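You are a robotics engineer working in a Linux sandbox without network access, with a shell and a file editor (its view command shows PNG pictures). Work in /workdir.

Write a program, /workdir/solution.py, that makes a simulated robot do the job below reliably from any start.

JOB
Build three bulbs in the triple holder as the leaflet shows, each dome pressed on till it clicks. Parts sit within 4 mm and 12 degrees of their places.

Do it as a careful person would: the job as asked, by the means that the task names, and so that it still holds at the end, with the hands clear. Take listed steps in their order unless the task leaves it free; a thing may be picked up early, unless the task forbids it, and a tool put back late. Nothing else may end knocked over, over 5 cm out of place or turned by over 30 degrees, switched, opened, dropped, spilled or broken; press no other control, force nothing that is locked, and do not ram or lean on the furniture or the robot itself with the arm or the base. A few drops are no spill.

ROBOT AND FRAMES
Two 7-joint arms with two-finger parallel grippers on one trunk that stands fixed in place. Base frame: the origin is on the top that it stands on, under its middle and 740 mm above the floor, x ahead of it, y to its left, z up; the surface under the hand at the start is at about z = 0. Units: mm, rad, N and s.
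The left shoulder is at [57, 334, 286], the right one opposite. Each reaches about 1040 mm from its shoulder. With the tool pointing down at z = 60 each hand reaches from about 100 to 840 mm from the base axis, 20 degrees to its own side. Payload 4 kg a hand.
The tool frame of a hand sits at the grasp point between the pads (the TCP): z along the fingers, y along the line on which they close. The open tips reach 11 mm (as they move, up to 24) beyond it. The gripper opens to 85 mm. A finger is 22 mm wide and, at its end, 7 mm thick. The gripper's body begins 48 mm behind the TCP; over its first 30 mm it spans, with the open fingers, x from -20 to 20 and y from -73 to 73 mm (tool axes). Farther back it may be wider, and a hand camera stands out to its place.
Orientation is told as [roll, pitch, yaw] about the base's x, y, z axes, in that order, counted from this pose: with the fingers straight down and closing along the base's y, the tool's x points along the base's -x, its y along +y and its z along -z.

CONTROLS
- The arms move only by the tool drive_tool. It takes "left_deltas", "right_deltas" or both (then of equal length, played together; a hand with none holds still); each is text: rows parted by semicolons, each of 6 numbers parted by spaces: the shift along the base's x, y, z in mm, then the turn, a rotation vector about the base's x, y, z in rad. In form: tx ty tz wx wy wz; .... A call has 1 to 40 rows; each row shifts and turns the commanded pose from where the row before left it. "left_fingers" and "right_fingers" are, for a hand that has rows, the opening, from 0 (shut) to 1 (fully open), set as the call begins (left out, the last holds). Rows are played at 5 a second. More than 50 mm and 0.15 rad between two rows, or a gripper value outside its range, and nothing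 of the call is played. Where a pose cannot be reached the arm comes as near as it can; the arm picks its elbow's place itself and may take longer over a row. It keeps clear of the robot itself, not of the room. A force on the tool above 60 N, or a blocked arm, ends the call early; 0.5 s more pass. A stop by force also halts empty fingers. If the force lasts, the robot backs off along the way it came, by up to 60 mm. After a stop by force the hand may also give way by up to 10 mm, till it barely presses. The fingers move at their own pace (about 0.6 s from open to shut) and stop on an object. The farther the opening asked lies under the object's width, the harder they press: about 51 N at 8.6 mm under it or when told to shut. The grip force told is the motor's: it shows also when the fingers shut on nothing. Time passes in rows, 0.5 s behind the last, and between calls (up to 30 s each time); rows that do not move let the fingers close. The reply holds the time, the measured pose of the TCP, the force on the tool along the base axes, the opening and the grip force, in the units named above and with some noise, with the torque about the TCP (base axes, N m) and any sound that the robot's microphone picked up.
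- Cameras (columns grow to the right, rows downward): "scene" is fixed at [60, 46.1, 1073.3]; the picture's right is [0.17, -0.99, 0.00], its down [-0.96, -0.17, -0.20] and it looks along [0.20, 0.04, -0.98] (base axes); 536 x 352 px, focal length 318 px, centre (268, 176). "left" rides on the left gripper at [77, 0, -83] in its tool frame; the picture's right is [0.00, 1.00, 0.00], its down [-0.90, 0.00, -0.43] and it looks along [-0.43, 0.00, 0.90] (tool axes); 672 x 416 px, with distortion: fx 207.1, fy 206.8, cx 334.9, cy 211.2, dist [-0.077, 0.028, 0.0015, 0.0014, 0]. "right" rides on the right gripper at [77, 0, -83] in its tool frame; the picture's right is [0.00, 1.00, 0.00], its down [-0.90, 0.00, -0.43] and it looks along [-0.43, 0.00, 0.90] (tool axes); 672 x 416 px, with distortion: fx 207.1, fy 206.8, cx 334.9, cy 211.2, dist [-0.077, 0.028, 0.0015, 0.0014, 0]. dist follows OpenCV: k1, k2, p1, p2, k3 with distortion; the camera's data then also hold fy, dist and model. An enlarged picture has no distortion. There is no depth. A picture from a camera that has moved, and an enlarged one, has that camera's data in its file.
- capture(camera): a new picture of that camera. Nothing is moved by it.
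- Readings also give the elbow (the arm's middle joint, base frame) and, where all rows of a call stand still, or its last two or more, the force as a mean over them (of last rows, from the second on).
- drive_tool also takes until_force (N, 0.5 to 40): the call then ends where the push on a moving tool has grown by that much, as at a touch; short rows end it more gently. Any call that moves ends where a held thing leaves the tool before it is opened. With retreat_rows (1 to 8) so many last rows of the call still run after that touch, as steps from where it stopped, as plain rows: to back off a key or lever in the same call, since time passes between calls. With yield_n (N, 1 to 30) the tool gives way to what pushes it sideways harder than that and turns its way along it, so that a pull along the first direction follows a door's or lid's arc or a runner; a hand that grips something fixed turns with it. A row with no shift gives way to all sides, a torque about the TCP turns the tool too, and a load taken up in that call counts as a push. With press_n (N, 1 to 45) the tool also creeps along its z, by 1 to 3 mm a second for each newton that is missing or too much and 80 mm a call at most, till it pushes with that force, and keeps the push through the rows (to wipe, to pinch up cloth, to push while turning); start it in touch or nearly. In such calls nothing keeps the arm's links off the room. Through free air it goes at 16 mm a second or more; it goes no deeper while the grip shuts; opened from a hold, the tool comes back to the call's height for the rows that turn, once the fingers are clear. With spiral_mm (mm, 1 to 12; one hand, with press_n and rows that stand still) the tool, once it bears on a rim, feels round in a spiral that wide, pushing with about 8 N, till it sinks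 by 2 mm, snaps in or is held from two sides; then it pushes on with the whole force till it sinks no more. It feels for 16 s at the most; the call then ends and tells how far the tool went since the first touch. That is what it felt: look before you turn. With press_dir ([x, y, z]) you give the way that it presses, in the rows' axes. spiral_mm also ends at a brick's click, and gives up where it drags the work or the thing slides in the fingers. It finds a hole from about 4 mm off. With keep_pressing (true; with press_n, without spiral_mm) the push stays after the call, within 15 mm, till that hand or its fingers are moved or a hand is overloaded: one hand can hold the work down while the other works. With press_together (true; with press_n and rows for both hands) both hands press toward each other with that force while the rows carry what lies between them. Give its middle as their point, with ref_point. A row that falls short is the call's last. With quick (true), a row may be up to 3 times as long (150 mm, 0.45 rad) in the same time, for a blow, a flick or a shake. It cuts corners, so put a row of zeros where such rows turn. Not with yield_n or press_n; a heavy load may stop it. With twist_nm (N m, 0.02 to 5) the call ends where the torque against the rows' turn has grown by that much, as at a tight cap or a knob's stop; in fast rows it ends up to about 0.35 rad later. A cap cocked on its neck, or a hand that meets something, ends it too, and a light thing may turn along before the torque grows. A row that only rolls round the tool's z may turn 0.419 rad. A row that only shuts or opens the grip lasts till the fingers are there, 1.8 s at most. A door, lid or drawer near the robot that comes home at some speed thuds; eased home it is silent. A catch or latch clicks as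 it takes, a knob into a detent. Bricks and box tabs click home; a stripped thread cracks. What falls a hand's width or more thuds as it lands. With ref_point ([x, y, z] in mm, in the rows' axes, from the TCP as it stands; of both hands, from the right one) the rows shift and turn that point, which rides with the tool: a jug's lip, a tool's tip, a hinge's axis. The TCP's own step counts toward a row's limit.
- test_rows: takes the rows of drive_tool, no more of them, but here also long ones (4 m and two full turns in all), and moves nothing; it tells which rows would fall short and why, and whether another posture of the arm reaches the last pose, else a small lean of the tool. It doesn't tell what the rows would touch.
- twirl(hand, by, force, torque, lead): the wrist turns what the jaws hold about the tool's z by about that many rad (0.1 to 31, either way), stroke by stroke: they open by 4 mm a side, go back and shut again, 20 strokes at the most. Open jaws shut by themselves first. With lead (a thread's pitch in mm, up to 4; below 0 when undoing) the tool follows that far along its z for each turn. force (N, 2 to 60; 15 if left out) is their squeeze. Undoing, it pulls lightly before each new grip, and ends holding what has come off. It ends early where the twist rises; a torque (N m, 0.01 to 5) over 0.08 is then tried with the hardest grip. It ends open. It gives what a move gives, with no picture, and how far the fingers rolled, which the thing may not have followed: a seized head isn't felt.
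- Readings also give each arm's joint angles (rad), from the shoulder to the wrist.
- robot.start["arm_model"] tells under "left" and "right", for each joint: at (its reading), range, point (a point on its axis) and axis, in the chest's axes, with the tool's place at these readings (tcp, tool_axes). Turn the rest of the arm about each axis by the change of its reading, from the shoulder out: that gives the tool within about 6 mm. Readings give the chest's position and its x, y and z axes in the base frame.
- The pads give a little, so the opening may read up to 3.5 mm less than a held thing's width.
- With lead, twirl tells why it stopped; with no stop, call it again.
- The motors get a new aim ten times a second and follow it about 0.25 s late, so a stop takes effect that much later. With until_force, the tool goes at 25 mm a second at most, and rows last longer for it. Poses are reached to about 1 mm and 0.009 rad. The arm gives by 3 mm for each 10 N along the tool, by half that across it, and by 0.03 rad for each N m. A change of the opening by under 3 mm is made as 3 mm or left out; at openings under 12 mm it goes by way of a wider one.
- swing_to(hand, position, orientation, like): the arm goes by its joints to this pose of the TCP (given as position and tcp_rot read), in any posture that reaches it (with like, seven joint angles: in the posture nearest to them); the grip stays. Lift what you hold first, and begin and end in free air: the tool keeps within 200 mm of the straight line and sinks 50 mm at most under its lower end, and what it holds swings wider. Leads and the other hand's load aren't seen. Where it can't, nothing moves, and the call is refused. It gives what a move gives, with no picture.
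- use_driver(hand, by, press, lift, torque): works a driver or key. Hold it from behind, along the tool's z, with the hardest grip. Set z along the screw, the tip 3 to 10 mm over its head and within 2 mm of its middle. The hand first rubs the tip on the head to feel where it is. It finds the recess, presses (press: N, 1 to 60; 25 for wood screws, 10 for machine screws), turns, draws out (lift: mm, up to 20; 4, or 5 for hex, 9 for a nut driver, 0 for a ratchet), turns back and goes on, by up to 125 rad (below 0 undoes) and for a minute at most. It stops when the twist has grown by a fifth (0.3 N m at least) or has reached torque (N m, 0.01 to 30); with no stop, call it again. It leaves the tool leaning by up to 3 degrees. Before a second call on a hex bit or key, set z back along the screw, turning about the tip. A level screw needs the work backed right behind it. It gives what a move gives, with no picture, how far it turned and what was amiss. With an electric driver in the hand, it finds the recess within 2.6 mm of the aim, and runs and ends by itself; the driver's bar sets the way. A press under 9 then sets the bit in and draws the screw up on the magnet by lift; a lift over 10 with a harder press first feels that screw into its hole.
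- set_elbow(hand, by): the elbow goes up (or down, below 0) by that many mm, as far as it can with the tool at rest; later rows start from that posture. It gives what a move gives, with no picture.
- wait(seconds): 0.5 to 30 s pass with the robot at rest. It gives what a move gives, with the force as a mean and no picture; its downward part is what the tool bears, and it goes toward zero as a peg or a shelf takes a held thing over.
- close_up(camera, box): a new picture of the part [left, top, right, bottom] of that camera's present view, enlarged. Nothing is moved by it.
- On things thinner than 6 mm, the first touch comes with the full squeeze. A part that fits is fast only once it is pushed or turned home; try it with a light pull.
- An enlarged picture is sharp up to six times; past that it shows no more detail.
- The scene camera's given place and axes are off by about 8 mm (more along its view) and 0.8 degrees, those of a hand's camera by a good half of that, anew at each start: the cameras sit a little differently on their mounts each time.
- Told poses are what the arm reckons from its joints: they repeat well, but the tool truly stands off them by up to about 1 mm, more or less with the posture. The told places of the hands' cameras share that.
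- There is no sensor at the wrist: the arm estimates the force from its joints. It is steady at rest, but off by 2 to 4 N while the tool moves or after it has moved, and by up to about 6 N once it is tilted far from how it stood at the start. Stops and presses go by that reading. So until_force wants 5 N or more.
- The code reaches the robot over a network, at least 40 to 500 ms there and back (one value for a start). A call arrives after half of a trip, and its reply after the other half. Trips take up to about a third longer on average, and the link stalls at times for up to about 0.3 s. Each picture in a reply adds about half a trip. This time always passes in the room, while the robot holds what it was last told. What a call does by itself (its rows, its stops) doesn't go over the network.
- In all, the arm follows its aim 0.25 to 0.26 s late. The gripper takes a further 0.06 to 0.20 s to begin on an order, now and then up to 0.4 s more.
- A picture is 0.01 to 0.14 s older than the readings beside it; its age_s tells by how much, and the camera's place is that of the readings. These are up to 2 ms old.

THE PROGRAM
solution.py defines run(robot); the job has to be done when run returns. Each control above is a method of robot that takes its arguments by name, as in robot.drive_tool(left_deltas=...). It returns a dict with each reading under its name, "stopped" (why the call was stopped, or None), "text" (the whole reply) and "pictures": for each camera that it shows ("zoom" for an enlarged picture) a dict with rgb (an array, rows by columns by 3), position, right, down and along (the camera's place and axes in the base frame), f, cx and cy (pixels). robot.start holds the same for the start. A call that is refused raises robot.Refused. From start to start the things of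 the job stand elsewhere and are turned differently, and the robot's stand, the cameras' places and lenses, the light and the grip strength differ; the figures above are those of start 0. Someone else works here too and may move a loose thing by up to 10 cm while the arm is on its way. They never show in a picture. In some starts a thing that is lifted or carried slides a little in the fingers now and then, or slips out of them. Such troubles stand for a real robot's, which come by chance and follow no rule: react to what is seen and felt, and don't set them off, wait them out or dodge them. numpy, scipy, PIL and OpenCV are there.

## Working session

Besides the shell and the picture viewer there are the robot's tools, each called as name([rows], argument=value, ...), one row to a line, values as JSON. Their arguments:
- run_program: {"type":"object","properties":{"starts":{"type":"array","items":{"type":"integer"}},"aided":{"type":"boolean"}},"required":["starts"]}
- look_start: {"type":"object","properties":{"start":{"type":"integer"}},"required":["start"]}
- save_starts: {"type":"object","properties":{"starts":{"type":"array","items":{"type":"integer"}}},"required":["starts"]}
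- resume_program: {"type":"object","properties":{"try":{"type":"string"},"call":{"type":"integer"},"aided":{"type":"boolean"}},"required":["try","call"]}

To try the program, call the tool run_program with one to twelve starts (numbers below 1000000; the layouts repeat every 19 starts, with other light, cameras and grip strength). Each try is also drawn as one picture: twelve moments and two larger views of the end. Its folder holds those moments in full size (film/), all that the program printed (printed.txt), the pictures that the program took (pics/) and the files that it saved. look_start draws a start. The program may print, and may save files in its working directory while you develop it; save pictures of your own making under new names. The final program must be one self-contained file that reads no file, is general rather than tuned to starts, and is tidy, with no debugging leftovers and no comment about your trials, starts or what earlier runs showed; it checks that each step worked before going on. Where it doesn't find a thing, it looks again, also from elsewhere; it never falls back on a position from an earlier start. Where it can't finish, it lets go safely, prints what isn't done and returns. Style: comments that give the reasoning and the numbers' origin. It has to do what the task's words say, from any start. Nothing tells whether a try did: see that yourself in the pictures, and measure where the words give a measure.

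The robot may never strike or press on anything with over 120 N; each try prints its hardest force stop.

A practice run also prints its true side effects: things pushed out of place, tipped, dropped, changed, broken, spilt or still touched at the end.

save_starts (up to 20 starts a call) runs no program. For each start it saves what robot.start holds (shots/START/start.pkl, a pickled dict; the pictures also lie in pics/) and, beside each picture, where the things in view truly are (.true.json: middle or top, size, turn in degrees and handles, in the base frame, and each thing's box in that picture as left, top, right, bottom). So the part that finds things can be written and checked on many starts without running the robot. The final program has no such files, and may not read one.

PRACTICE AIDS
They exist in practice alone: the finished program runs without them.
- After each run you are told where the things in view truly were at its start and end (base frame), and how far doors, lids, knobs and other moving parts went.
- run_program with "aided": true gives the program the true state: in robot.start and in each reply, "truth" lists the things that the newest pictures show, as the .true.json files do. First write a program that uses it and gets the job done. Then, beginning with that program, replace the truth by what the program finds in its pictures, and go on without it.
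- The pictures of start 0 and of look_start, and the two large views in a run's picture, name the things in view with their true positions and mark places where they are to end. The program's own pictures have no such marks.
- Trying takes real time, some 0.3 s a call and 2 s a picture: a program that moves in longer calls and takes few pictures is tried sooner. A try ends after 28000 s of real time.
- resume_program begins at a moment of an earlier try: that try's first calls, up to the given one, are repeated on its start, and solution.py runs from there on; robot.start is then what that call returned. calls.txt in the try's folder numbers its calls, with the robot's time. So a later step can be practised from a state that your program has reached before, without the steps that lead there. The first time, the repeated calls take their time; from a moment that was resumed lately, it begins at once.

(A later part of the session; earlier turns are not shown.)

```bash
cd /workdir && cat src/c_parts.py
```

```text
# ---------------------------------------------------------------------------------------------
# The parts
# ---------------------------------------------------------------------------------------------

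# Shapes as measured on the parts, each from the middle of its foot when upright. A housing's
# pins and its pocket's long side lie along its x, and so does a driver's long side.
HOUSING_CAP = lathe((11, 0), (11, 20))
HOUSING_NECK = lathe((12.2, 20), (17, 36))
HOUSING_CUP = lathe((17, 36), (27.1, 57.5), (27.1, 64))
HOUSING_LIP = lathe((23.5, 64), (23.3, 70.3))
HOUSING_RIM = lathe((27.15, 58.8), (27.15, 64), (23.2, 70.3))
HOUSING_SHELL = np.vstack([ring(11.5, 20), HOUSING_RIM])
HOUSING_BODY = np.vstack([HOUSING_CAP, HOUSING_CUP, ring(22, 47), ring(23.3, 70.3)])
HOUSING_SIDES = [Edge(HOUSING_CAP, behind=[HOUSING_NECK, HOUSING_CUP]),
                 Edge(HOUSING_NECK, behind=[HOUSING_CAP, HOUSING_CUP]),
                 Edge(HOUSING_CUP, "white", behind=[HOUSING_NECK, HOUSING_LIP]),
                 Edge(HOUSING_LIP, "white", behind=[HOUSING_CUP])]
BORE = ring(18.5, 66)
POCKET = [Edge(block(8.75, 5.77, 39.5), within=BORE), Edge(block(12.3, 9.6, 44.6), within=BORE)]
DRIVER_BLOCK = block(7, 5.08, 25.3, 36.8)  # two yellow cheeks
DRIVER_CORE = block(7.3, 3, 28.2, 38)
DRIVER_WAIST = block(4.5, 5, 9, 26)
DRIVER_FOOT = block(6.3, 4.9, 0.8, 8)
PLATE_DISC = lathe((21, 0), (21, 2))
PLATE_FACE = ring(20.9, 2.6)  # the disc's upper edge is sharper than its lower one
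PLATE_POST = lathe((6.1, 2.6), (6.1, 16), (5.3, 16.6))
PLATE_TIP = ring(4.45, 16.7)
DOME_SHELL = lathe((27, 0), *((27 * np.cos(a), 9.5 + 23 * np.sin(a)) for a in np.arange(0, 90, 9) * DEG))


@dataclass(eq=False)
class Kind:
    name: str
    body: np.ndarray
    edge: Edge       # the outline by which it is found
    belly: float     # the height of that outline's middle
    rests: tuple     # the turns in which it can lie on the top, upright first
    rights: tuple    # tilts in degrees from which it falls back upright
    marks: list      # the outlines that show while it is held
    pinch: float     # the height at which the pads take it
    bite: float      # how far the fingertips go on below that
    width: float     # between the pads
    grip: float      # the opening to ask for
    keyed: bool      # whether its turn matters in the holder
    home: float      # the height of its foot when it rests in the bulb
    seat: float      # the same when it is let go
    top: float       # the height of the bulb with this part in


HOUSING = Kind("housing", HOUSING_BODY, Edge(HOUSING_SHELL, "white"), belly=58,
               rests=(turn(), turn(y=74 * DEG), turn(y=np.pi)), rights=(0,),
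               marks=[Edge(HOUSING_RIM), Edge(BORE, within=ring(22, 70.3)),
                      Edge(HOUSING_CAP, behind=[HOUSING_SHELL])],
               pinch=61, bite=13.5, width=54, grip=0, keyed=True, home=24, seat=24, top=94.5)
# A driver is held by its very end: fingers that go deep into a housing wedge in it. It is let
# go with its foot 3.5 mm inside the pocket and 8.5 mm inside the funnel, and drops home.
DRIVER = Kind("driver", block(8, 5, 0, 13, 26, 38), Edge(DRIVER_BLOCK, "cheeks"), belly=32,
              rests=(turn(), turn(x=np.pi / 2), turn(y=np.pi / 2)), rights=(0,),
              marks=[Edge(DRIVER_CORE), Edge(DRIVER_BLOCK, "cheeks", behind=[DRIVER_CORE]),
                     Edge(DRIVER_FOOT, "red", behind=[DRIVER_WAIST, DRIVER_BLOCK])],
              pinch=33, bite=3.75, width=10, grip=0, keyed=True, home=50, seat=60, top=94.5)
PLATE = Kind("diode plate", np.vstack([PLATE_DISC, PLATE_POST]),
             Edge(PLATE_FACE, "white", behind=[lathe((5, 3), (5, 15))]), belly=2,
             rests=(turn(), turn(y=137 * DEG), turn(y=np.pi)), rights=(0, 30, 55),
             marks=[Edge(PLATE_FACE, behind=[PLATE_POST]), Edge(PLATE_POST), Edge(PLATE_TIP)],
             pinch=14, bite=9.75, width=12, grip=0, keyed=False, home=90, seat=90, top=106)
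# A dome is thin: it gets about two thirds of the full grip.
DOME = Kind("dome", DOME_SHELL, Edge(DOME_SHELL, "white"), belly=11,
            rests=(turn(), turn(y=np.pi)), rights=(0, 30, 50), marks=[Edge(DOME_SHELL)],
            pinch=10, bite=7, width=54, grip=48.5, keyed=False, home=88.5, seat=90, top=121)
KINDS = (HOUSING, DRIVER, PLATE, DOME)


class Part:
    """A loose part, where it was last seen."""

    def __init__(self, kind, pose, score=1.0):
        self.kind, self.pose = kind, pose
        self.score = score      # how well it matched the picture
        self.trust = 0.0        # the same, weighed by how good the view was
        self.oriented = kind is not HOUSING  # a housing's turn shows only from above
        self.tries = 0          # how often the hand has set out for it
        self.lean = 0.0         # of the hand that took it
        self.gap = None         # between the pads, for as long as they hold it firmly

    @property
    def middle(self):
        return apply(self.pose, [0, 0, self.kind.belly])

    @property
    def points(self):
        return apply(self.pose, self.kind.body)

    @property
    def upright(self):
        return self.pose[2, 2] > 0.97

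    @property
    def lying(self):
        """Neither upright nor on its head."""
        return abs(self.pose[2, 2]) < 0.97

    def solid(self):
        top = self.points[:, 2].max()
        if not self.lying:
            radius = np.hypot(self.kind.body[:, 0], self.kind.body[:, 1]).max()
            return Solid(*self.pose[:2, 3], 0, 0, 0, radius, top)
        (x, y), (length, width), angle = cv2.minAreaRect(self.points[:, :2].astype(np.float32))
        return Solid(x, y, angle * DEG, length / 2, width / 2, 0, top)

    def gone_from(self, view):
        """Whether a picture shows the bare top where the part should be, or shows its place so
        well that it would be found there anew."""
        steepness = view.steepness(self.middle)
        if steepness > 0.95 and view.scale(self.middle) > 2 and view.shows(view.pixels(self.points)).all():
            return True
        uv = view.pixels(self.middle + np.vstack([ring(2, 0, 4), ring(6, 0, 6)]))
        return steepness > 0.5 and view.shows(uv).all() and sample(view.green, uv).min() > 0.7

    def headings(self):
        """The hand's headings to try; the first meets the part squarely."""
        along = self.pose[:2, 2] if self.lying else self.pose[:2, 0]
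        steps = np.arange(0, 360, 15) * DEG
        if self.kind is HOUSING and self.lying:
            # Taken more askew than this, its cone would squirt out of the fingers.
            steps = steps[np.abs(np.sin(steps)) < 0.6]
        return bearing(along) + steps

    def askew(self, heading):
        """From 0 to 1, how far the pads would be from lying flat on the part's sides."""
        angle = heading - self.headings()[0]
        if self.kind is HOUSING and self.upright:
            # Its wall has twelve facets. Taken by their corners, it may roll by half a facet.
            return abs(np.cos(6 * angle)) * self.oriented
        return abs(np.sin(2 * angle)) if self.kind is DRIVER or not self.upright else 0

    def grasp(self, heading, lean=0.0, by_foot=False):
        """The tool's pose for taking the part, and the part's width between the pads there."""
        kind, points = self.kind, self.points
        # An overturned plate has to be taken by its rim; a standing one by its post, over the disc.
        along = 7 if by_foot else kind.belly if kind is PLATE and not self.upright else kind.pinch
        point = apply(self.pose, [0, 0, along])
        floor = points[:, 2].min() + (4 if kind is PLATE and self.upright else 1.5)
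        # The more a finger leans, the nearer to its lower corner it has to take a low thing.
        corner = 11 * np.clip(lean / (45 * DEG), -1, 1)
        # A lying housing is round where the pads end, so they reach further down its sides.
        bite = 18 if kind is HOUSING and self.lying else kind.bite
        point[2] = max(point[2] - bite, floor + (11 - abs(corner)) * abs(np.sin(lean)))
        x, y, z = apply(turn(z=-heading), points - point).T
        between = y[(np.abs(x) < 12) & (z > 0)]
        width = np.ptp(between)
        return (tool_pose(point, heading, lean) @ shift(corner, width / 2 - between.max(), -tip_reach(width)),
                width)

    def level(self):
        """For a part posed in the tool frame, the hand's lean that sets it upright."""
        return np.arctan2(self.pose[0, 2], -self.pose[2, 2])


def refine(view, kind, pose, hidden, reaches=(4, 2, 1), propped=False):
    """The pose of a part on the top, fitted in place and yaw, and the share of its outline found.
    One that is propped on a board may have any tilt."""
    middle, ground = shift(*apply(pose, [0, 0, kind.belly])), apply(pose, kind.body)[:, 2].min()

    def place(x):
        moved = shift(x[0], x[1]) @ middle @ turn(z=x[2]) @ turn(*x[3] * pose[:3, 1]) @ np.linalg.inv(middle) @ pose
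        return shift(z=ground - apply(moved, kind.body)[:, 2].min()) @ moved, None

    round_about = kind is not DRIVER and abs(pose[2, 2]) > 0.99
    edges = HOUSING_SIDES if kind is HOUSING and not round_about else [kind.edge]
    x, share = fit([view], edges, place, [0, 0, 0, 0], [6, 6, 1e-6 if round_about else 0.3, 0.2 if propped else 1e-6],
                   reaches, lambda _: hidden)
    return place(x)[0], share


def is_there(view, part):
    """Whether a picture, from whatever side and in whatever shadow, has edges just where a part's are."""
    edges = HOUSING_SIDES if part.kind is HOUSING else [part.kind.edge]
    _, share = fit([view], [edge._replace(field=None) for edge in edges], lambda x: (shift(*x) @ part.pose, None),
                   [0, 0], [0.7, 0.7], (1.5, 1), lambda _: view.fingers)
    return share > 0.4


def turn_to_pocket(view, pose):
    """An upright housing's pose, turned as its pocket shows, or None where that is not clear."""
    offsets = np.linspace(-1.5, 1.5, 13) * view.scale(pose[:3, 3] + [0, 0, 42])
    shade = np.log(view.light + 5)

    def strength(yaw):
        def project(points):
            return view.pixels(apply(pose @ turn(z=yaw), points))

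        total = 0.0
        for edge in POCKET:
            points, normals = trace(edge, project, 48)
            across = sample(shade, project(points)[:, None] + offsets[:, None] * normals[:, None])
            # A sharp step counts, a shadow's slow one does not: hence the second difference.
            bends = np.abs(across[:, 4:] - 2 * across[:, 2:-2] + across[:, :-4])
            total += np.minimum(bends[:, 2:-2].max(1), 0.15).sum()
        return total

    yaws = np.arange(0, 180, 3) * DEG
    strengths = np.array([strength(yaw) for yaw in yaws])
    best = yaws[strengths.argmax()]
    if strengths.max() < 1.15 * strengths[np.abs(wrap(yaws - best, np.pi)) > 30 * DEG].max():
        return None
    x, _ = fit([view], POCKET, lambda x: (shift(x[0], x[1]) @ pose @ turn(z=x[2]), None),
               [0, 0, best], [0.5, 0.5, 0.05], (0.8, 0.6))
    return pose @ turn(z=x[2])


def measure_held(view, held):
    """A held part's pose in the tool frame, and the share of its outline found. Between the
    pads it can only slide, and tilt about the line on which they close."""
    pinch = shift(*apply(held.pose, [0, 0, held.kind.pinch]))

    def moved(x):
        return shift(*x[:3]) @ pinch @ turn(y=x[3]) @ np.linalg.inv(pinch) @ held.pose

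    # A dome is thin, and the grip makes it oval.
    squeeze = np.diag([1, view.arm.gap / DOME.width if held.kind is DOME else 1, 1, 1])

    def best_fit(spread, tilts):
        return max((fit([view], held.kind.marks, lambda x: (view.tool @ squeeze @ moved(x), None),
                        [across, 0, 0, tilt], spread, (3, 2, 1, 0.6), lambda _: view.fingers)
                    for across, tilt in itertools.product((0, -4, 4, -8, 8), tilts)),
                   key=lambda result: result[1] - 0.015 * np.abs(result[0] * [1, 1, 1, 30]).sum())

    # One picture tells depth and tilt poorly. They are better known from when the part was taken,
    # unless a change in them explains clearly more of the outline.
    x, share = best_fit([3, 1, 0.1, 0.002], [0])
    slid, slid_share = best_fit([3, 1, 3, 0.03], [0, -0.2, 0.2])
    return (moved(slid), slid_share) if slid_share > share + 0.08 else (moved(x), share)


def is_home(view, kind, axis):
    """Whether a picture from above shows a part in its place in the socket with this axis."""
    home = axis @ shift(z=kind.home)
    edges = kind.marks if kind is PLATE else [kind.edge]
    x, share = fit([view], edges, lambda x: (home @ shift(*x[:3]) @ turn(z=x[3]), None),
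                   [0, 0, 0, 0], [1, 1, 2, 0.05], (2, 1, 0.6))
    if kind is PLATE and diodes(view, home) < 0.5:
        return False
    return share > 0.6 and np.hypot(x[0], x[1]) < 2.5 and abs(x[2]) < 2.5


def is_empty(view, axis):
    """Whether a picture from above shows no white rim over the socket with this axis."""
    return sample(view.white, view.pixels(apply(axis, ring(24, HOUSING.top - 4)))).mean() < 0.25


def diodes(view, pose):
    """From 0 to 1, how clearly a plate's ring of yellow diodes shows."""
    uv = view.pixels(apply(pose, ring(15.5, 2, 48)))
    return ramp(np.percentile(sample(view.yellow + view.wood, uv), 80), 0.02, 0.2)


def inner_match(view, kind, pose):
    """From 0 to 1, how well what lies inside an outline suits that part lying that way."""
    def look(field, points):
        return sample(field, view.pixels(apply(pose, points)))

    if kind is DRIVER:
        # The red foot shows unless the yellow block is in front of it.
        foot = view.pixels(apply(pose, DRIVER_FOOT * [0.6, 0.6, 1]))
        open_ = depth_inside(view.pixels(apply(pose, DRIVER_BLOCK)), foot) < -1
        return 0.5 + 0.5 * ramp(sample(view.red, foot[open_]).mean(), 0.05, 0.4) if open_.mean() > 0.6 else 0.85
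    bright = np.percentile(look(view.light, kind.edge.points * [0.8, 0.8, 1]), 80)
    if kind is PLATE:
        leds = diodes(view, pose)
        if pose[2, 2] < 0:
            return 0.85 * (1 - leds) * ramp(look(view.light, ring(8, 0)).min() / bright, 0.4, 0.7)
        # Glare can wash out both the diodes and the dark post; then its size has to tell.
        return max(leds, ramp(look(view.light, lathe((5, 10), (5, 15))).min() / bright, 0.75, 0.5), 0.5)
    if kind is DOME:
        # A dome is plain, unless the edge of a shadow runs across it.
        plain = ramp(np.percentile(look(view.light, lathe((4, 16), (12, 16))), 10) / bright, 0.45, 0.7)
        return max(plain, 0.45) * (1.0 if pose[2, 2] > 0 else 0.85)
    if pose[2, 2] < 0:
        return 0.85 * ramp(np.percentile(look(view.white * view.light, ring(8, 0)), 30) / bright, 0.8, 0.5)
    return ramp(np.percentile(look(view.light, lathe((6, 68), (14, 68))), 20) / bright, 0.85, 0.65)


def matches(view, room, seed, kind, rest, hidden, least):
    """Parts of a kind, resting in one way, that a pixel may be the middle of. A first guess that
    scores under `least` is not followed up."""
    round_about = kind is not DRIVER and abs(rest[2, 2]) > 0.99
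    # A lying housing is roughly a triangle: the seed marks the middle of that, any of the corners
    # could be the cap, and only the finer outlines of its sides tell which.
    triangle = kind is HOUSING and not round_about
    middle, slack = apply(rest, [0, 0, 47 if triangle else kind.belly]), 3 if triangle else 1.1
    height = middle[2] - apply(rest, kind.body)[:, 2].min()
    propped = not any(rest is own for own in kind.rests)
    # Near a board's edge, the sight line leaves open whether the part is on it or beside it.
    grounds = [0] if propped else {room.ground(view.hit(seed, height + rise)) for rise in (0, HOLDER[2])}
    steps = np.arange(-3, 4) * view.scale(view.hit(seed, height)) * (0.8 if kind is DRIVER else 2.0)
    shifts = np.stack(np.meshgrid(steps, steps), -1).reshape(-1, 2)

    def guess(yaw, level):
        turned = turn(z=yaw) @ shift(*-middle) @ rest
        scores = contrast(view, kind.edge, shift(*view.hit(seed, level)) @ turned, shifts, hidden, slack)
        pose = shift(*view.hit(seed + shifts[scores.argmax()], level)) @ turned
        return scores.max() * (inner_match(view, kind, pose) if kind is DRIVER else 1), pose

    yaws = np.arange(0, 360, 360 if round_about else 15) * DEG
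    for ground, sector in itertools.product(grounds, np.split(yaws, 4 if triangle else 1)):
        score, pose = max((guess(yaw, ground + height) for yaw in sector), key=lambda result: result[0])
        if score >= least:
            pose, share = refine(view, kind, pose, hidden, (3, 2, 1.5), propped)
            score = contrast(view, kind.edge, pose, np.zeros((1, 2)), hidden, slack)[0]
            yield Part(kind, pose, score * (share if triangle else inner_match(view, kind, pose)))


def identify(view, room, seed, kinds, hidden):
    """The part, of these kinds and however it lies, that best explains the picture at a pixel."""
    # From afar a driver is a speck, and of the other parts only a lying housing looks different.
    coarse = view.scale(view.hit(seed, 20)) < 1.2
    if coarse and kinds == (DRIVER,):
        speck = Part(DRIVER, shift(*view.hit(seed, DRIVER.belly) - [0, 0, DRIVER.belly]), 0.6)
        return None if room.ground(view.hit(seed, HOLDER[2])) else speck
    found = []
    for kind in kinds:
        for rest in kind.rests[:2 if kind is HOUSING else 1] if coarse else kind.rests:
            least = max([0.12] + [0.4 * part.score for part in found])
            found += matches(view, room, seed, kind, rest, hidden, least)
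    by_board = distance_to(room.boards, view.hit(seed, 30)[None]) < 45
    if HOUSING in kinds and by_board and not coarse and all(part.score < 0.6 for part in found):
        # A housing may have fallen with its cup, or its cap, on the board.
        for tilt in (40, 56, 95):
            found += matches(view, room, seed, HOUSING, turn(y=tilt * DEG), hidden, 0.25)
    return max(found, key=lambda part: part.score, default=None)


def seeds(view, room, hidden):
    """Pixels that may be the middle of a part, with the kinds that it could be."""
    white = ((view.white > 0.5) & ~hidden).astype(np.uint8)
    # A post, a bore and the diodes are holes in the white.
    contours, _ = cv2.findContours(white, cv2.RETR_EXTERNAL, cv2.CHAIN_APPROX_SIMPLE)
    cv2.drawContours(white, contours, -1, 1, -1)
    radius = cv2.distanceTransform(white, cv2.DIST_L2, 5)
    taken = np.zeros_like(white)
    for _ in range(40):
        v, u = np.unravel_index(radius.argmax(), radius.shape)
        size = float(radius[v, u])
        if size < 2.5:
            break
        cv2.circle(radius, (int(u), int(v)), int(1.4 * size) + 1, 0, -1)
        if 8 < size / view.scale(view.hit((u, v), 20)) < 45:
            cv2.circle(taken, (int(u), int(v)), int(1.3 * size) + 1, 1, -1)
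            yield np.array([u, v], float), (HOUSING, PLATE, DOME)
    # A faint yellow will do on the green, but not on wood; yellow within white is a plate's diodes.
    wooden = view.cover([solid_points(board) for board in room.boards], grow=3)
    yellow = (view.cheeks > np.where(wooden, 0.85, 0.25)) & ~hidden & (taken & white == 0)
    _, _, stats, middles = cv2.connectedComponentsWithStats(yellow.astype(np.uint8))
    for area, middle in zip(stats[1:, cv2.CC_STAT_AREA], middles[1:]):
        if area > 3 and 30 < area / view.scale(view.hit(middle, 30)) ** 2 < 900:
            yield middle, (DRIVER,)


def scan(view, room):
    """All the loose parts that a picture shows."""
    hidden = view.robot | view.cover(room.fixture_pieces(), grow=2)
    found = []
    for seed, kinds in seeds(view, room, hidden):
        place = view.hit(seed, 20)
        if view.steepness(place) < 0.55 or room.inset(place) < 0:
            continue
        part = identify(view, room, seed, kinds, hidden)
        if part is None or part.score < 0.35 or room.inset(part.middle) < 20:
            continue
        # A part that is half hidden is easily taken for another.
        if view.shows(view.pixels(apply(part.pose, part.kind.edge.points)), hidden).mean() > 0.7:
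            part.trust = part.score * view.steepness(part.middle) ** 2 * np.sqrt(view.scale(part.middle))
            found.append(part)
    return found
```

```bash
cd /workdir && cat src/d_room.py; cat tmp/lg.sh; cat tmp/mkres.py; cat build.sh
```

```text
# ---------------------------------------------------------------------------------------------
# The room
# ---------------------------------------------------------------------------------------------

# An upright obstacle: a rectangle of half sizes (a, b) with a rounded margin, from bottom to
# top. Its front, at -b, leans back by `taper` for each mm of height.
Solid = namedtuple("Solid", "x y yaw a b margin top bottom taper", defaults=(0.0, 0.0))

SHOULDERS = {"left": np.array([60.0, 330.0, 285.6]), "right": np.array([60.0, -330.0, 285.6])}
BASES = [Solid(x, y, 0, 0, 0, 50, 340) for x, y, _ in SHOULDERS.values()]
# The scene camera's mast: its foot, the bracket on it, and the pole that leans back from there.
MAST = [Solid(0, 0, 0, 0, 0, 48, 200), Solid(-20, 0, 0, 70, 22, 4, 220, 60),
        Solid(-100, 0, 0, 50, 0, 30, 900, 100)]
# Sizes are given as half length, half width, height. The leaflet leans back on a stand.
LEAFLET = (210.0, 96.5, 265.0)
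HOLDER = (134.65, 39.7, 18.0)
SPARE_BOARDS = ((120.0, 35.0, 22.0), (95.0, 28.0, 18.0))
PITCH = 90.0  # between the holder's sockets


def solid_points(solid):
    """Points whose hull holds a solid."""
    loops = [frame(-solid.a, solid.a, solid.taper * z - solid.b, solid.b, z)[::2, None] + ring(solid.margin, 0, 12)
             for z in np.linspace(solid.bottom, solid.top, 5)]
    return apply(shift(solid.x, solid.y) @ turn(z=solid.yaw), np.vstack(loops).reshape(-1, 3))


def holder_edges():
    """The outlines of the holder's top and of its three sockets, in its own frame."""
    board = block(*HOLDER)
    flanges, collars = ([lathe(*profile) + [x, 0, 0] for x in (-PITCH, 0, PITCH)]
                        for profile in (((23.9, 18), (23.9, 22)), ((17.6, 22), (17.6, 44))))
    sockets = [[Edge(flange, "ruddy", -1, [collar], board), Edge(collar, "ruddy", -1, [flange], board)]
               for flange, collar in zip(flanges, collars)]
    return Edge(board, "ruddy", 1, flanges + collars), sockets


def distance_to(solids, points):
    """The least distance from any of the points to any of the solids; below zero inside."""
    least = np.inf
    for solid in solids:
        near = points[points[:, 2] < solid.top + 40]
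        if not len(near):
            continue
        x, y, z = near[:, 0] - solid.x, near[:, 1] - solid.y, near[:, 2]
        cos, sin = np.cos(solid.yaw), np.sin(solid.yaw)
        u = np.abs(x * cos + y * sin) - solid.a
        across = y * cos - x * sin
        v = np.maximum(across, solid.taper * np.minimum(z, solid.top) - across) - solid.b
        level = np.hypot(u.clip(0), v.clip(0)) + np.minimum(np.maximum(u, v), 0) - solid.margin
        upright = np.maximum(z - solid.top, solid.bottom - z if solid.bottom else -np.inf)
        distance = np.hypot(level.clip(0), upright.clip(0)) + np.minimum(np.maximum(level, upright), 0)
        least = min(least, distance.min())
    return least


class Room:
    """What is known of the bench: its green top, the walls, the leaflet, boards and parts."""

    CELL = 4.0
    GRID = np.stack(np.meshgrid(np.arange(-300, 1100, CELL), np.arange(-1100, 900, CELL),
                                indexing="ij"), -1)
    # The bench stands in a corner: wherever its top ends ahead or to the right, a wall may rise.
    WALLWARD = np.array([[np.cos(a), np.sin(a)] for a in np.arange(-110, 56, 2.5) * DEG])

    def __init__(self):
        self.green = np.zeros(self.GRID.shape[:2], bool)
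        self.outline = None      # of the top, a convex polygon
        self.leaflet = None
        self.boards = []
        self.parts = []          # the loose parts
        self.built = [0.0] * 3   # the height of what stands in each socket
        self.holder = None

    def level(self, z):
        return np.dstack([self.GRID, np.full(self.GRID.shape[:2], z)])

    def add_floor(self, view):
        """Note where a picture shows the bare top."""
        points = self.level(0.0)
        uv = view.pixels(points)
        green = view.shows(uv) & (sample(view.green, uv) > 0.7) & (view.steepness(points) > 0.35)
        self.green |= cv2.morphologyEx(green.astype(np.uint8), cv2.MORPH_OPEN, np.ones((3, 3))) > 0
        # Green patches elsewhere in the room are small beside the top.
        _, labels, stats, _ = cv2.connectedComponentsWithStats(self.green.astype(np.uint8))
        large = 1 + np.flatnonzero(stats[1:, cv2.CC_STAT_AREA] * self.CELL ** 2 > 150 ** 2)
        if len(large):
            self.outline = cv2.convexHull(self.GRID[np.isin(labels, large)].astype(np.float32))

    def inset(self, point):
        """How far a point lies inside the edge of the top."""
        return cv2.pointPolygonTest(self.outline, (float(point[0]), float(point[1])), True)

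    def is_bare(self, point, radius):
        near = np.hypot(*(self.GRID - point[:2]).T).T < radius
        return self.green[near].all()

    def best_rectangle(self, field, pattern, reach):
        """The place, yaw and score at which `pattern(u, v)` matches a map best."""
        steps = np.arange(-round(reach / self.CELL), round(reach / self.CELL) + 1) * self.CELL
        x, y = np.meshgrid(steps, steps, indexing="ij")

        def match(yaw):
            weights = pattern(x * np.cos(yaw) + y * np.sin(yaw), y * np.cos(yaw) - x * np.sin(yaw))
            score = cv2.filter2D(field.astype(np.float32), -1, weights.astype(np.float32),
                                 borderType=cv2.BORDER_CONSTANT)
            cell = np.unravel_index(score.argmax(), score.shape)
            return float(score[cell]), *self.GRID[cell], yaw

        rough = max(match(yaw) for yaw in np.arange(-180, 180, 4) * DEG)
        return max(match(rough[3] + step) for step in np.arange(-3, 3.1, 1) * DEG)

    def find_leaflet(self):
        """The leaflet stands where the top was never seen, with the top showing before it."""
        on_top = cv2.fillConvexPoly(np.zeros(self.green.shape, np.uint8), np.round(
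            (self.outline[:, 0] - self.GRID[0, 0]) / self.CELL)[:, ::-1].astype(np.int32), 1)
        width, depth, height = LEAFLET

        def pattern(u, v):
            front = v + depth
            under = (abs(u) < width) & (front > 0) & (front < 50)
            behind = (abs(u) < width - 40) & (front > 50) & (v < depth)
            before = (abs(u) < width + 30) & (front > -30) & (front < 50) & ~under
            return (under / under.sum() + behind / behind.sum() - before / before.sum()) / 3

        score, x, y, yaw = self.best_rectangle(on_top * (1 - 2.0 * self.green), pattern, 270)
        if score > 0.7:
            # It leans by 30 degrees; taking it for steeper leaves more room higher up.
            self.leaflet = Solid(x, y, yaw, width, depth, 5, height + 5, taper=np.tan(24 * DEG))
        return self.leaflet is not None

    def find_boards(self, views):
        """Find the holder and the two spare boards on a map of where the pictures show wood."""
        points = self.level(HOLDER[2] + 1)
        wood, weight = np.zeros(self.green.shape), np.full(self.green.shape, 1e-3)
        for view in views:
            uv = view.pixels(points)
            hidden = view.robot | view.cover([solid_points(self.leaflet)], grow=2) | (view.white > 0.7)
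            share = view.shows(uv, hidden) * view.steepness(points).clip(0) ** 6
            wood += share * sample(view.wood * ramp(view.ruddy, 0.7, 1.4), uv)
            weight += share
        wood /= weight
        self.boards = []
        for size in (HOLDER,) + SPARE_BOARDS:
            def pattern(u, v):
                board = (abs(u) < size[0]) & (abs(v) < size[1])
                around = (abs(u) < size[0] + 16) & (abs(v) < size[1] + 16) & ~board
                if size is not HOLDER:
                    return board / board.sum() - around / around.sum()
                sockets = board & (np.hypot(wrap(u, PITCH), v) < 22)
                board &= ~sockets
                return board / board.sum() - around / around.sum() - 0.7 * sockets / sockets.sum()

            score, x, y, yaw = self.best_rectangle(wood, pattern, 165)
            # Till the cameras are calibrated the map is blurred, most of all the small sockets.
            if score > (0.15 if size is HOLDER else 0.35):
                self.boards.append(Solid(x, y, yaw, size[0], size[1], 2, size[2]))
                local = apply(turn(z=-yaw), points - [x, y, 0])
                wood[(abs(local[..., 0]) < size[0] + 10) & (abs(local[..., 1]) < size[1] + 10)] = 0
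                if size is HOLDER:
                    self.holder = shift(x, y) @ turn(z=yaw)
            elif size is HOLDER:
                return False
        return True

    def ground(self, point):
        """The height of what a thing at this place rests on."""
        probe = np.array([[point[0], point[1], 0.0]])
        return max([board.top for board in self.boards if distance_to([board], probe) < 2], default=0.0)

    def socket_solids(self):
        places = [apply(self.holder, [(index - 1) * PITCH, 0, 0]) for index in range(3)]
        # An empty socket is 44 high on a flange of radius 24; a bulb has a radius of 27.
        return [Solid(x, y, 0, 0, 0, 28 if top else 24, top or 44.0)
                for (x, y, _), top in zip(places, self.built)]

    def fixture_pieces(self):
        """Convex pieces over what could be taken for a loose part and is none."""
        return [solid_points(solid) for solid in [self.leaflet] + self.socket_solids()]

    def note_parts(self, views):
        """Bring the list of loose parts up to date with these pictures."""
        found = [part for view in views for part in scan(view, self)]
        kept = [part for part in self.parts if not any(part.gone_from(view) for view in views)]
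        self.parts = []
        for part in sorted(found + kept, key=lambda part: -part.trust * (0.8 if part in kept else 1)):
            # Two sightings this near are of one part: the better one counts.
            twins = [other for other in self.parts if apart(part.middle, other.middle)
                     < (20 if DRIVER in (part.kind, other.kind) else 36)]
            if twins:
                twins[0].tries = max(twins[0].tries, part.tries)
            else:
                self.parts.append(part)

    def parts_of(self, kind):
        """The loose parts of a kind, the surest first."""
        return [part for part in self.parts if part.kind is kind]

    def solids(self, without=None):
        """All obstacles but one: `without` is a part or a socket's number."""
        fixed = BASES + MAST + self.boards
        if self.leaflet is None:
            # Till the leaflet is found, it could stand anywhere.
            return fixed + [Solid(0, 0, 0, 2000, 2000, 0, LEAFLET[2] + 20)]
        sockets = self.socket_solids() if self.holder is not None else []
        return (fixed + [self.leaflet] + [solid for index, solid in enumerate(sockets) if index != without]
                + [part.solid() for part in self.parts if part is not without])

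    def room_around(self, point):
        """How far a place on the top is from anything on it, and from its edge."""
        return min(distance_to(self.solids(), point[None] + [0, 0, 5]), self.inset(point))

    def clearance(self, points, without=None, others=()):
        """How near these points come to anything in the room."""
        # The walls are known to about 20 mm, from pictures that show their foot at a slant.
        walls = (self.outline[:, 0] @ self.WALLWARD.T).max(0) - 20
        # Things stand on the top and fingers come close to it, so it counts as a little lower.
        return min((walls - points[:, :2] @ self.WALLWARD.T).min(), points[:, 2].min() + 4,
                   distance_to(self.solids(without) + list(others), points))


#!/bin/bash
# lg.sh RUN from to [width]: log between sim times
awk -v a=$2 -v b=$3 '{t=$1+0; if ($1 ~ /^[0-9]+\.[0-9]$/) cur=t} cur>=a && cur<=b' /workdir/runs/$1*/log.txt | sed -E 's/stopped in row ([0-9]+) \([a-z]+ hand\): the force on the tool changed.*told/TOUCH\1/; s/z\[0.0, 0.0, 1.0\]//g; s/  cpu0\.[0-9]//' | cut -c1-${4:-170}
# mkres.py RUN VIEW f0 f1 f2 [extra dev files]: build solution.py that resumes the job from the state at that view
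exec(open('/workdir/tmp/off.py').read())
import base64,zlib,subprocess
run,n=sys.argv[1],int(sys.argv[2]); filled=list(map(int,sys.argv[3:6]))
v=V(run,n); r=v.d['room']; arms={}
for k in range(n+1):
    d=pickle.load(open(f'/workdir/runs/{run}/v{k:03d}.pkl','rb')); arms[d['side']]=dict(fix=d['fix'],holder=d['holder'],cast=d['cast'])
k=n
while any(a['holder'] is None for a in arms.values()):
    k+=1; d=pickle.load(open(f'/workdir/runs/{run}/v{k:03d}.pkl','rb')); arms[d['side']]=dict(fix=d['fix'],holder=d['holder'],cast=d['cast'])
room=Room()
for k in range(9):
    w=V(run,k); w.arm.fix=arms[w.arm.side]['fix']; room.add_floor(w)
st=dict(room=r,green=np.packbits(room.green),arms=arms,filled=filled)
blob=base64.b64encode(zlib.compress(pickle.dumps(st))).decode()
open('/workdir/dev/res.py','w').write(f'''
import base64,zlib
def _restore(robot):
    st=pickle.loads(zlib.decompress(base64.b64decode("{blob}")))
    robot.start['pictures']={{s:robot.capture(camera=s)['pictures'][s] for s in SHOULDERS}}
    job=Job(robot); room=job.room; r=st['room']; KN={{k.name:k for k in KINDS}}
    room.green=np.unpackbits(st['green'])[:room.green.size].reshape(room.green.shape)>0
    room.outline=r['outline']; room.leaflet=Solid(*r['leaflet']); room.boards=[Solid(*b) for b in r['boards']]
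    room.holder=r['holder']; room.built=r['built']; room.parts=[Part(KN[k],p) for k,p in r['parts']]; job.filled=st['filled']
    for p in room.parts: p.trust=0.3
    for a in job.arms: a.__dict__.update(st['arms'][a.side])
    return job
def _scenario(job): job.build()
def run(robot):
    job=_restore(robot)
    try: _scenario(job)
    except Trouble as t: print('Stopped',t)
    except Exception: log(traceback.format_exc()); raise
    job.clear_away(); print('filled',job.filled)
''')
subprocess.run(['/workdir/build.sh','dev/res.py']+sys.argv[6:])
t=v.d['readings']['clock']; print('clock',t,[l.strip() for l in open(f'/workdir/runs/{run}/calls.txt') if l[0].isdigit() and abs(float(l.split()[1])-t)<0.6])
#!/bin/bash
# dev build: ./build.sh [extra dev files]; final build: ./build.sh final
cd /workdir
if [ "$1" = final ]; then cat src/[a-z]_*.py > solution.py; else cat src/[a-z]_*.py dev/dbg.py "$@" > solution.py; fi
python -c "import ast;ast.parse(open('solution.py').read())" && python -m pyflakes solution.py 2>/dev/null | head
```

```bash
cd /workdir && tmp/lg.sh 040_start110 380 760 200 | grep -v drive_tool | head -120; cat tmp/off.py; cat tmp/show.py; cat tmp/crop.py
```

```text
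  380.3   . drive r 3 {'fingers': 0.79} [250.3, -85.8, 92.5] F [1.2, -0.6, 1.0] g 66.7 q3 -0.15 ez 676   
  382.2   . drive r 6  [250.6, -85.9, 126.8] F [1.1, -0.9, -2.2] g 66.7 q3 -0.176 ez 688   
  383.1   . drive r 1  [250.6, -86.3, 132.2] F [-0.2, -0.6, 0.2] g 66.7 q3 -0.178 ez 690   
  383.1 finish 2
  383.1   face [250.674, -85.28, 94.5] 255 (right, left) 2
  385.6     . drive r 7  [211.9, -151.6, 171.8] F [2.1, -0.3, -0.2] g 66.7 q3 -0.07 ez 706   
  385.6     -> right
  385.6   V42 right f 607
  385.6   is_home V42 housing P[249.73 -86.35   0.  ]h90.1
  385.6     -> True
  385.6 next_pair housing
  385.6   search housing
  385.6     face [430.0, -480.0, 0.0] 300.00 (right)
  388.6       . drive r 7  [287.6, -296.6, 194.6] F [0.0, -0.7, -0.3] g 66.7 q3 0.267 ez 706   
  391.5       . drive r 7  [363.8, -440.8, 216.5] F [1.4, -0.5, 0.4] g 66.7 q3 0.539 ez 701   
  391.5       -> right
  391.5     V43 right f 207
  391.5     TRUTH [('hous', 139, -163, 20)]
  391.5     note_parts (V43)
  391.5       -> None 
                    <dome [ 371.7 -189.5   11. ] yaw 0 zz 1.00 s0.97 t1.00 o1>
                    <diode plate [ 343.3 -424.6    2. ] yaw 0 zz 1.00 s0.98 t1.00 o1>
                    <driver [ 147.6 -269.2   32. ] yaw 12 zz 1.00 s0.81 t0.90 o1>
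                    <driver [ 121.9 -442.    32. ] yaw 9 zz 1.00 s0.77 t0.88 o1>
                    <diode plate [ 375.5 -273.4    2. ] yaw -0 zz 1.00 s0.96 t0.69 o1>
                    <diode plate [ 147.  -215.5    2. ] yaw 0 zz 1.00 s0.65 t0.69 o1>
                    <dome [126.  -85.4  11. ] yaw 0 zz 1.00 s0.47 t0.42 o1> cpu0.7
  391.5     face [200.0, -560.0, 0.0] 300.00 (right)
  395.5       . drive r 6  [161.5, -494.5, 218.2] F [0.9, -0.4, -2.0] g 66.7 q3 0.752 ez 693   
  395.5       -> right
  395.5     V44 right f 207
  395.5     TRUTH [('hous', 139, -163, 20)]
  395.5     note_parts (V44)
  395.5       -> None 
 cpu1.0
  395.5     face [430.0, -180.0, 0.0] 300.00 (right)
  399.4       . drive r 7  [262.5, -356.1, 216.8] F [1.1, -1.5, 1.0] g 66.7 q3 0.363 ez 702   
  402.3       . drive r 7  [362.2, -219.1, 216.8] F [1.1, -0.8, -0.1] g 66.7 q3 0.155 ez 702   
  402.3       -> right
  402.3     V45 right f 207
  402.3     TRUTH [('hous', 139, -163, 20)]
  402.3     note_parts (V45)
  402.3       -> None 
                    <diode plate [ 375.2 -273.2    2. ] yaw 0 zz 1.00 s0.96 t0.69 o1> cpu1.1
  402.3     face [190.0, -130.0, 0.0] 300.00 (right)
  407.3       . drive r 9  [191.3, -206.7, 216.6] F [1.1, -1.3, -0.3] g 66.7 q3 -0.023 ez 698   
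  407.3       -> right
  407.3     V46 right f 207
  407.3     TRUTH [('hous', 139, -163, 20)]
  407.3     note_parts (V46)
  407.3       -> None 
 cpu1.2
  407.3     face [190.0, 130.0, 0.0] 300.00 (left)
  412.0       . drive r 11  [301.8, -366.5, 313.5] F [1.7, -0.3, -0.7] g 66.7 q3 0.346 ez 701   
  415.0       . drive r 11  [215.0, -597.2, 410.7] F [3.4, 0.0, 0.6] g 66.7 q3 0.803 ez 706   
  418.1       . swing r 1  [215.4, -596.6, 411.0] F [1.4, -0.4, -0.1] g 66.7 q3 0.284 ez 707   
  421.2       . drive l 10  [296.3, 279.8, 312.2] F [0.5, 1.8, 1.7] g 0.0 q3 0.106 ez 702   
  423.8       . drive l 8  [123.3, 169.0, 217.4] F [1.6, 1.2, 1.5] g 0.0 q3 -0.367 ez 695   
  423.8       -> left
  423.8     V47 left f 207
  423.8     TRUTH [('hous', 139, -163, 20)]
  423.8     note_parts (V47)
  423.8       -> None 
                    <dome [125.5 -88.   11. ] yaw 0 zz 1.00 s0.61 t0.35 o1> cpu0.6
  423.8     face [430.0, 130.0, 0.0] 300.00 (left)
  427.4       . drive l 7  [353.9, 129.5, 216.6] F [2.8, 0.7, 1.3] g 0.0 q3 -0.129 ez 696   
  427.4       -> left
  427.4     V48 left f 207
  427.4     TRUTH [('hous', 139, -163, 20)]
  427.4     note_parts (V48)
  427.4       -> None 
                    <dome [436.1 200.3  11. ] yaw -0 zz 1.00 s0.90 t0.76 o1>
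                    <dome [358.3  67.8  11. ] yaw 0 zz 1.00 s0.80 t0.61 o1> cpu1.1
  427.4     face [330.0, 430.0, 0.0] 300.00 (left)
  432.3       . drive l 8  [264.0, 392.1, 217.3] F [0.9, 2.5, 2.5] g 0.0 q3 0.291 ez 704   
  432.3       -> left
  432.3     V49 left f 207
  432.3     TRUTH [('hous', 139, -163, 20)]
  432.3     note_parts (V49)
  432.3       -> None 
 cpu0.3
  432.3     face [249.175, -243.315, 18.0] 260
  436.6       . drive l 9  [236.1, 108.4, 197.8] F [1.5, -0.9, 2.3] g 0.0 q3 -0.367 ez 704   
  439.1       . drive l 9  [210.6, -176.8, 176.5] F [1.8, 0.3, 1.5] g 0.0 q3 -0.468 ez 613   
  439.1       -> left
  439.1     V50 left f 388
  439.1     face [246.825, -108.685, 18.0] 260
  441.8       . drive l 2  [262.4, -137.5, 177.1] F [2.5, -0.5, 1.0] g 0.0 q3 -0.475 ez 626   
  441.8       -> left
  441.8     V51 left f 542
  441.8     note_parts (V50, V51)
  441.8       -> None 
                    <dome [ 371.6 -189.3   11. ] yaw 0 zz 1.00 s0.97 t1.00 o1>
                    <driver [ 147.4 -269.    32. ] yaw 12 zz 1.00 s0.82 t0.91 o1>
                    <diode plate [ 343.3 -424.6    2. ] yaw 0 zz 1.00 s0.98 t1.00 o1>
                    <driver [ 121.9 -442.    32. ] yaw 9 zz 1.00 s0.77 t0.88 o1>
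                    <diode plate [ 146.7 -215.7    2. ] yaw -0 zz 1.00 s0.65 t0.69 o1>
                    <dome [436.1 200.3  11. ] yaw -0 zz 1.00 s0.90 t0.76 o1>
                    <diode plate [ 375.2 -273.2    2. ] yaw 0 zz 1.00 s0.96 t0.69 o1>
                    <dome [358.3  67.8  11. ] yaw 0 zz 1.00 s0.80 t0.61 o1>
                    <housing [125.9 -83.   12.3] yaw -180 zz -1.00 s0.63 t0.49 o0>
                    <driver [  60.6 -257.2   32. ] yaw 0 zz 1.00 s0.60 t0.48 o1>
                    <dome [ 120.6 -190.4   11. ] yaw -0 zz 1.00 s0.50 t0.22 o1> cpu1.9
  441.8     face [231.239, 106.54, 22.0] 260
  448.1       . drive l 10  [193.9, 173.8, 177.7] F [1.1, 0.2, -0.2] g 0.0 q3 -0.485 ez 706   
  448.1       -> left
  448.1     V52 left f 386
  448.1     face [176.761, 213.46, 22.0] 260
  451.1       . drive l 8  [235.7, 362.5, 294.4] F [1.9, 0.6, 0.1] g 0.0 q3 0.061 ez 687   
  453.5       . drive l 8  [279.4, 548.6, 408.7] F [1.0, 1.2, 2.0] g 0.0 q3 0.382 ez 707   
  456.2       . drive r 9  [414.7, -421.4, 332.5] F [0.4, -1.9, 0.5] g 66.7 q3 -0.086 ez 702   
  459.7       . drive r 10  [423.5, -114.6, 256.0] F [0.7, -1.2, 0.6] g 66.7 q3 -0.417 ez 682   
  462.9       . drive r 12  [176.3, 136.0, 176.4] F [1.8, -3.1, -0.1] g 66.7 q3 -0.634 ez 630   
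  464.5       . set_e r 1 {'by': 18.57} [176.6, 136.3, 177.0] F [-0.2, -0.9, -1.0] g 66.7 q3 -0.349 ez 643   
  464.5       -> right
  464.5     V53 right f 383
  464.5     note_parts (V52, V53)
  464.5       -> None 
                    <diode plate [ 343.3 -424.6    2. ] yaw 0 zz 1.00 s0.98 t1.00 o1>
                    <dome [ 371.6 -189.3   11. ] yaw 0 zz 1.00 s0.97 t1.00 o1>
import glob,pickle,json,types,time,sys,os
src=''.join(open(f).read() for f in sorted(glob.glob('/workdir/src/[a-z]_*.py')))
exec(compile(src,'/workdir/tmp/all.py','exec')); open('/workdir/tmp/all.py','w').write(src)
np.set_printoptions(precision=2,suppress=True,linewidth=170)
EXTRA={0:[('lamp driver',185,-191,170)],1:[('diode plate',131,-651,0)],5:[('lamp driver',111,-398,-18)],8:[('lamp driver',86,-419,-176)],15:[('lamp driver',122,-441,7),('housing board',205,159,-63)],17:[('diode plate',126,-470,0)]}
def truth(s):
    s%=19; th={}
    for c in('scene','left','right'):
        for t in json.load(open(f'/workdir/shots/{s}/pics/000_{c}.true.json'))['things']: th[(t['name'],*t['centre'][:2])]=t['yaw']
    return [(*k,v) for k,v in th.items()]+EXTRA.get(s,[])
NAME={'housing':'bulb housing','driver':'lamp driver','diode plate':'diode plate','dome':'bulb dome'}
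def rundir(s): return glob.glob(f'/workdir/runs/01[234]_start{s}')[0]
def load(f,room=None,fix=None):
    d=pickle.load(open(f,'rb'))
    rd=dict(d['readings']); rd['pictures']={'left':d['picture'],'right':d['picture']}
    link=Link(types.SimpleNamespace(start=rd),room or Room()); arm=[a for a in link.arms if a.side==d['side']][0]
    arm.cast=d['cast']; arm.fix=d['fix'] if fix is None else fix
    v=View(d['picture'],arm); v.d=d; return v
def overlay(v,sets,sc=1,col=(255,0,255),im=None):
    if im is None: im=cv2.resize(v.picture['rgb'],None,fx=sc,fy=sc,interpolation=cv2.INTER_CUBIC)[...,::-1].copy()
    for P in sets:
        P=P[v.depth(P)>5]
        if len(P)<3: continue
        uv=v.pixels(P); uv=uv[hull_of(uv)]
        cv2.polylines(im,[np.round(((uv+.5)*sc-.5)*16).astype(np.int32)],True,col,1,cv2.LINE_AA,4)
    return im
def survey(s):
    room=Room(); R=rundir(s)
    V=[load(f,room) for f in sorted(glob.glob(R+'/start_*.pkl'))+sorted(glob.glob(R+'/sv*.pkl'))]
    for v in V: room.add_floor(v)
    return room,V
KN={k.name:k for k in KINDS}
def V(run,n):
    """view n of a job run (run = prefix like '015' or '016_start3')"""
    R=glob.glob(f'/workdir/runs/{run}*')[0] if '_' not in run else f'/workdir/runs/{run}'
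    d=pickle.load(open(f'{R}/v{n:03d}.pkl','rb')); d['picture']['rgb']=cv2.imdecode(d['picture'].pop('png'),1)[...,::-1].copy()
    room=Room(); r=d['room']; room.outline=r['outline']; room.leaflet=r['leaflet'] and Solid(*r['leaflet']); room.boards=[Solid(*b) for b in r['boards']]
    room.holder=r['holder']; room.built=r['built']; room.parts=[Part(KN[k],p) for k,p in r['parts']]
    rd=dict(d['readings']); rd['pictures']={'left':d['picture'],'right':d['picture']}
    link=Link(types.SimpleNamespace(start=rd),room); arm=[a for a in link.arms if a.side==d['side']][0]
    arm.cast=d['cast']; arm.fix=d['fix']; arm.holder=d['holder']
    if d['held']: arm.held=Part(KN[d['held'][0]],d['held'][1])
    v=View(d['picture'],arm); v.d=d; v.room=room; v.n=n; return v
def tile(ims,cols,out='/workdir/tmp/m.png',sc=1):
    ims=[cv2.resize(i,None,fx=sc,fy=sc,interpolation=cv2.INTER_AREA) for i in ims]
    H=max(i.shape[0] for i in ims); W=max(i.shape[1] for i in ims); M=np.zeros(((len(ims)+cols-1)//cols*H,cols*W,3),np.uint8)
    for k,i in enumerate(ims): M[k//cols*H:k//cols*H+i.shape[0],k%cols*W:k%cols*W+i.shape[1]]=i
    cv2.imwrite(out,M)
def bgr(v):
    im=v.picture['rgb'][...,::-1].copy(); cv2.putText(im,str(getattr(v,'n','')),(3,20),0,0.7,(0,255,255),2); return im
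def marks(v,edges,pose,im,sc=1,col=(255,0,255)):
    for e in edges:
        pr=lambda p:v.pixels(apply(pose,p)); P,N=trace(e,pr,128)
        for uv,s in zip(pr(P),v.shows(pr(P))):
            if s: cv2.circle(im,tuple(np.round(((uv+.5)*sc-.5)*16).astype(int).tolist()),10,col,-1,cv2.LINE_AA,4)
    return im
exec(open('/workdir/tmp/off.py').read())
run=sys.argv[1]; ns=[int(a) for a in sys.argv[2:]]
cols=1 if len(ns)==1 else 2 if len(ns)<=4 else 3 if len(ns)<=9 else 4
tile([bgr(V(run,n)) for n in ns],cols,sc=min(1,1600/672/cols))
# crop.py RUN x y z r [t0 t1]: best crops of a place from the run's last views
exec(open('/workdir/tmp/off.py').read())
import re
ims=[]
for spec in sys.argv[1:]:
    run,x,y,z,t0,t1,N=spec.split(','); P=np.array([x,y,z],float)
    ns=[int(m[2]) for l in open(f'/workdir/runs/{run}/log.txt') if (m:=re.match(r'\s*([\d.]+)\s+V(\d+) ',l)) and float(t0)<=float(m[1])<=float(t1)]
    vs=[V(run,n) for n in ns[:40]]; vs=[v for v in vs if v.shows(v.pixels(P+ring(12,0,6))).all()]
    vs.sort(key=lambda v:-v.scale(P)*v.steepness(P)**2); pick=[]
    for v in vs:
        if all(np.linalg.norm(v.camera()[0]-w.camera()[0])>40 for w in pick): pick.append(v)
    for v in pick[:int(N)]:
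        im=bgr(v)
        for p in scan(v,v.room):
            if apart(p.middle,P)<80: marks(v,[p.kind.edge],p.pose,im); print(run,v.n,p.kind.name,p.middle.round(1),p.pose[2,2].round(2),round(p.score,2))
        u,w=v.pixels(P).astype(int); r=int(75*v.scale(P)); im=cv2.copyMakeBorder(im,900,900,900,900,0)[w+900-r:w+900+r,u+900-r:u+900+r]
        im=cv2.resize(im,(330,330),interpolation=cv2.INTER_CUBIC); cv2.putText(im,f'{run[9:]}:{v.n}',(3,18),0,0.6,(0,255,255),2); ims.append(im)
tile(ims,4)
```

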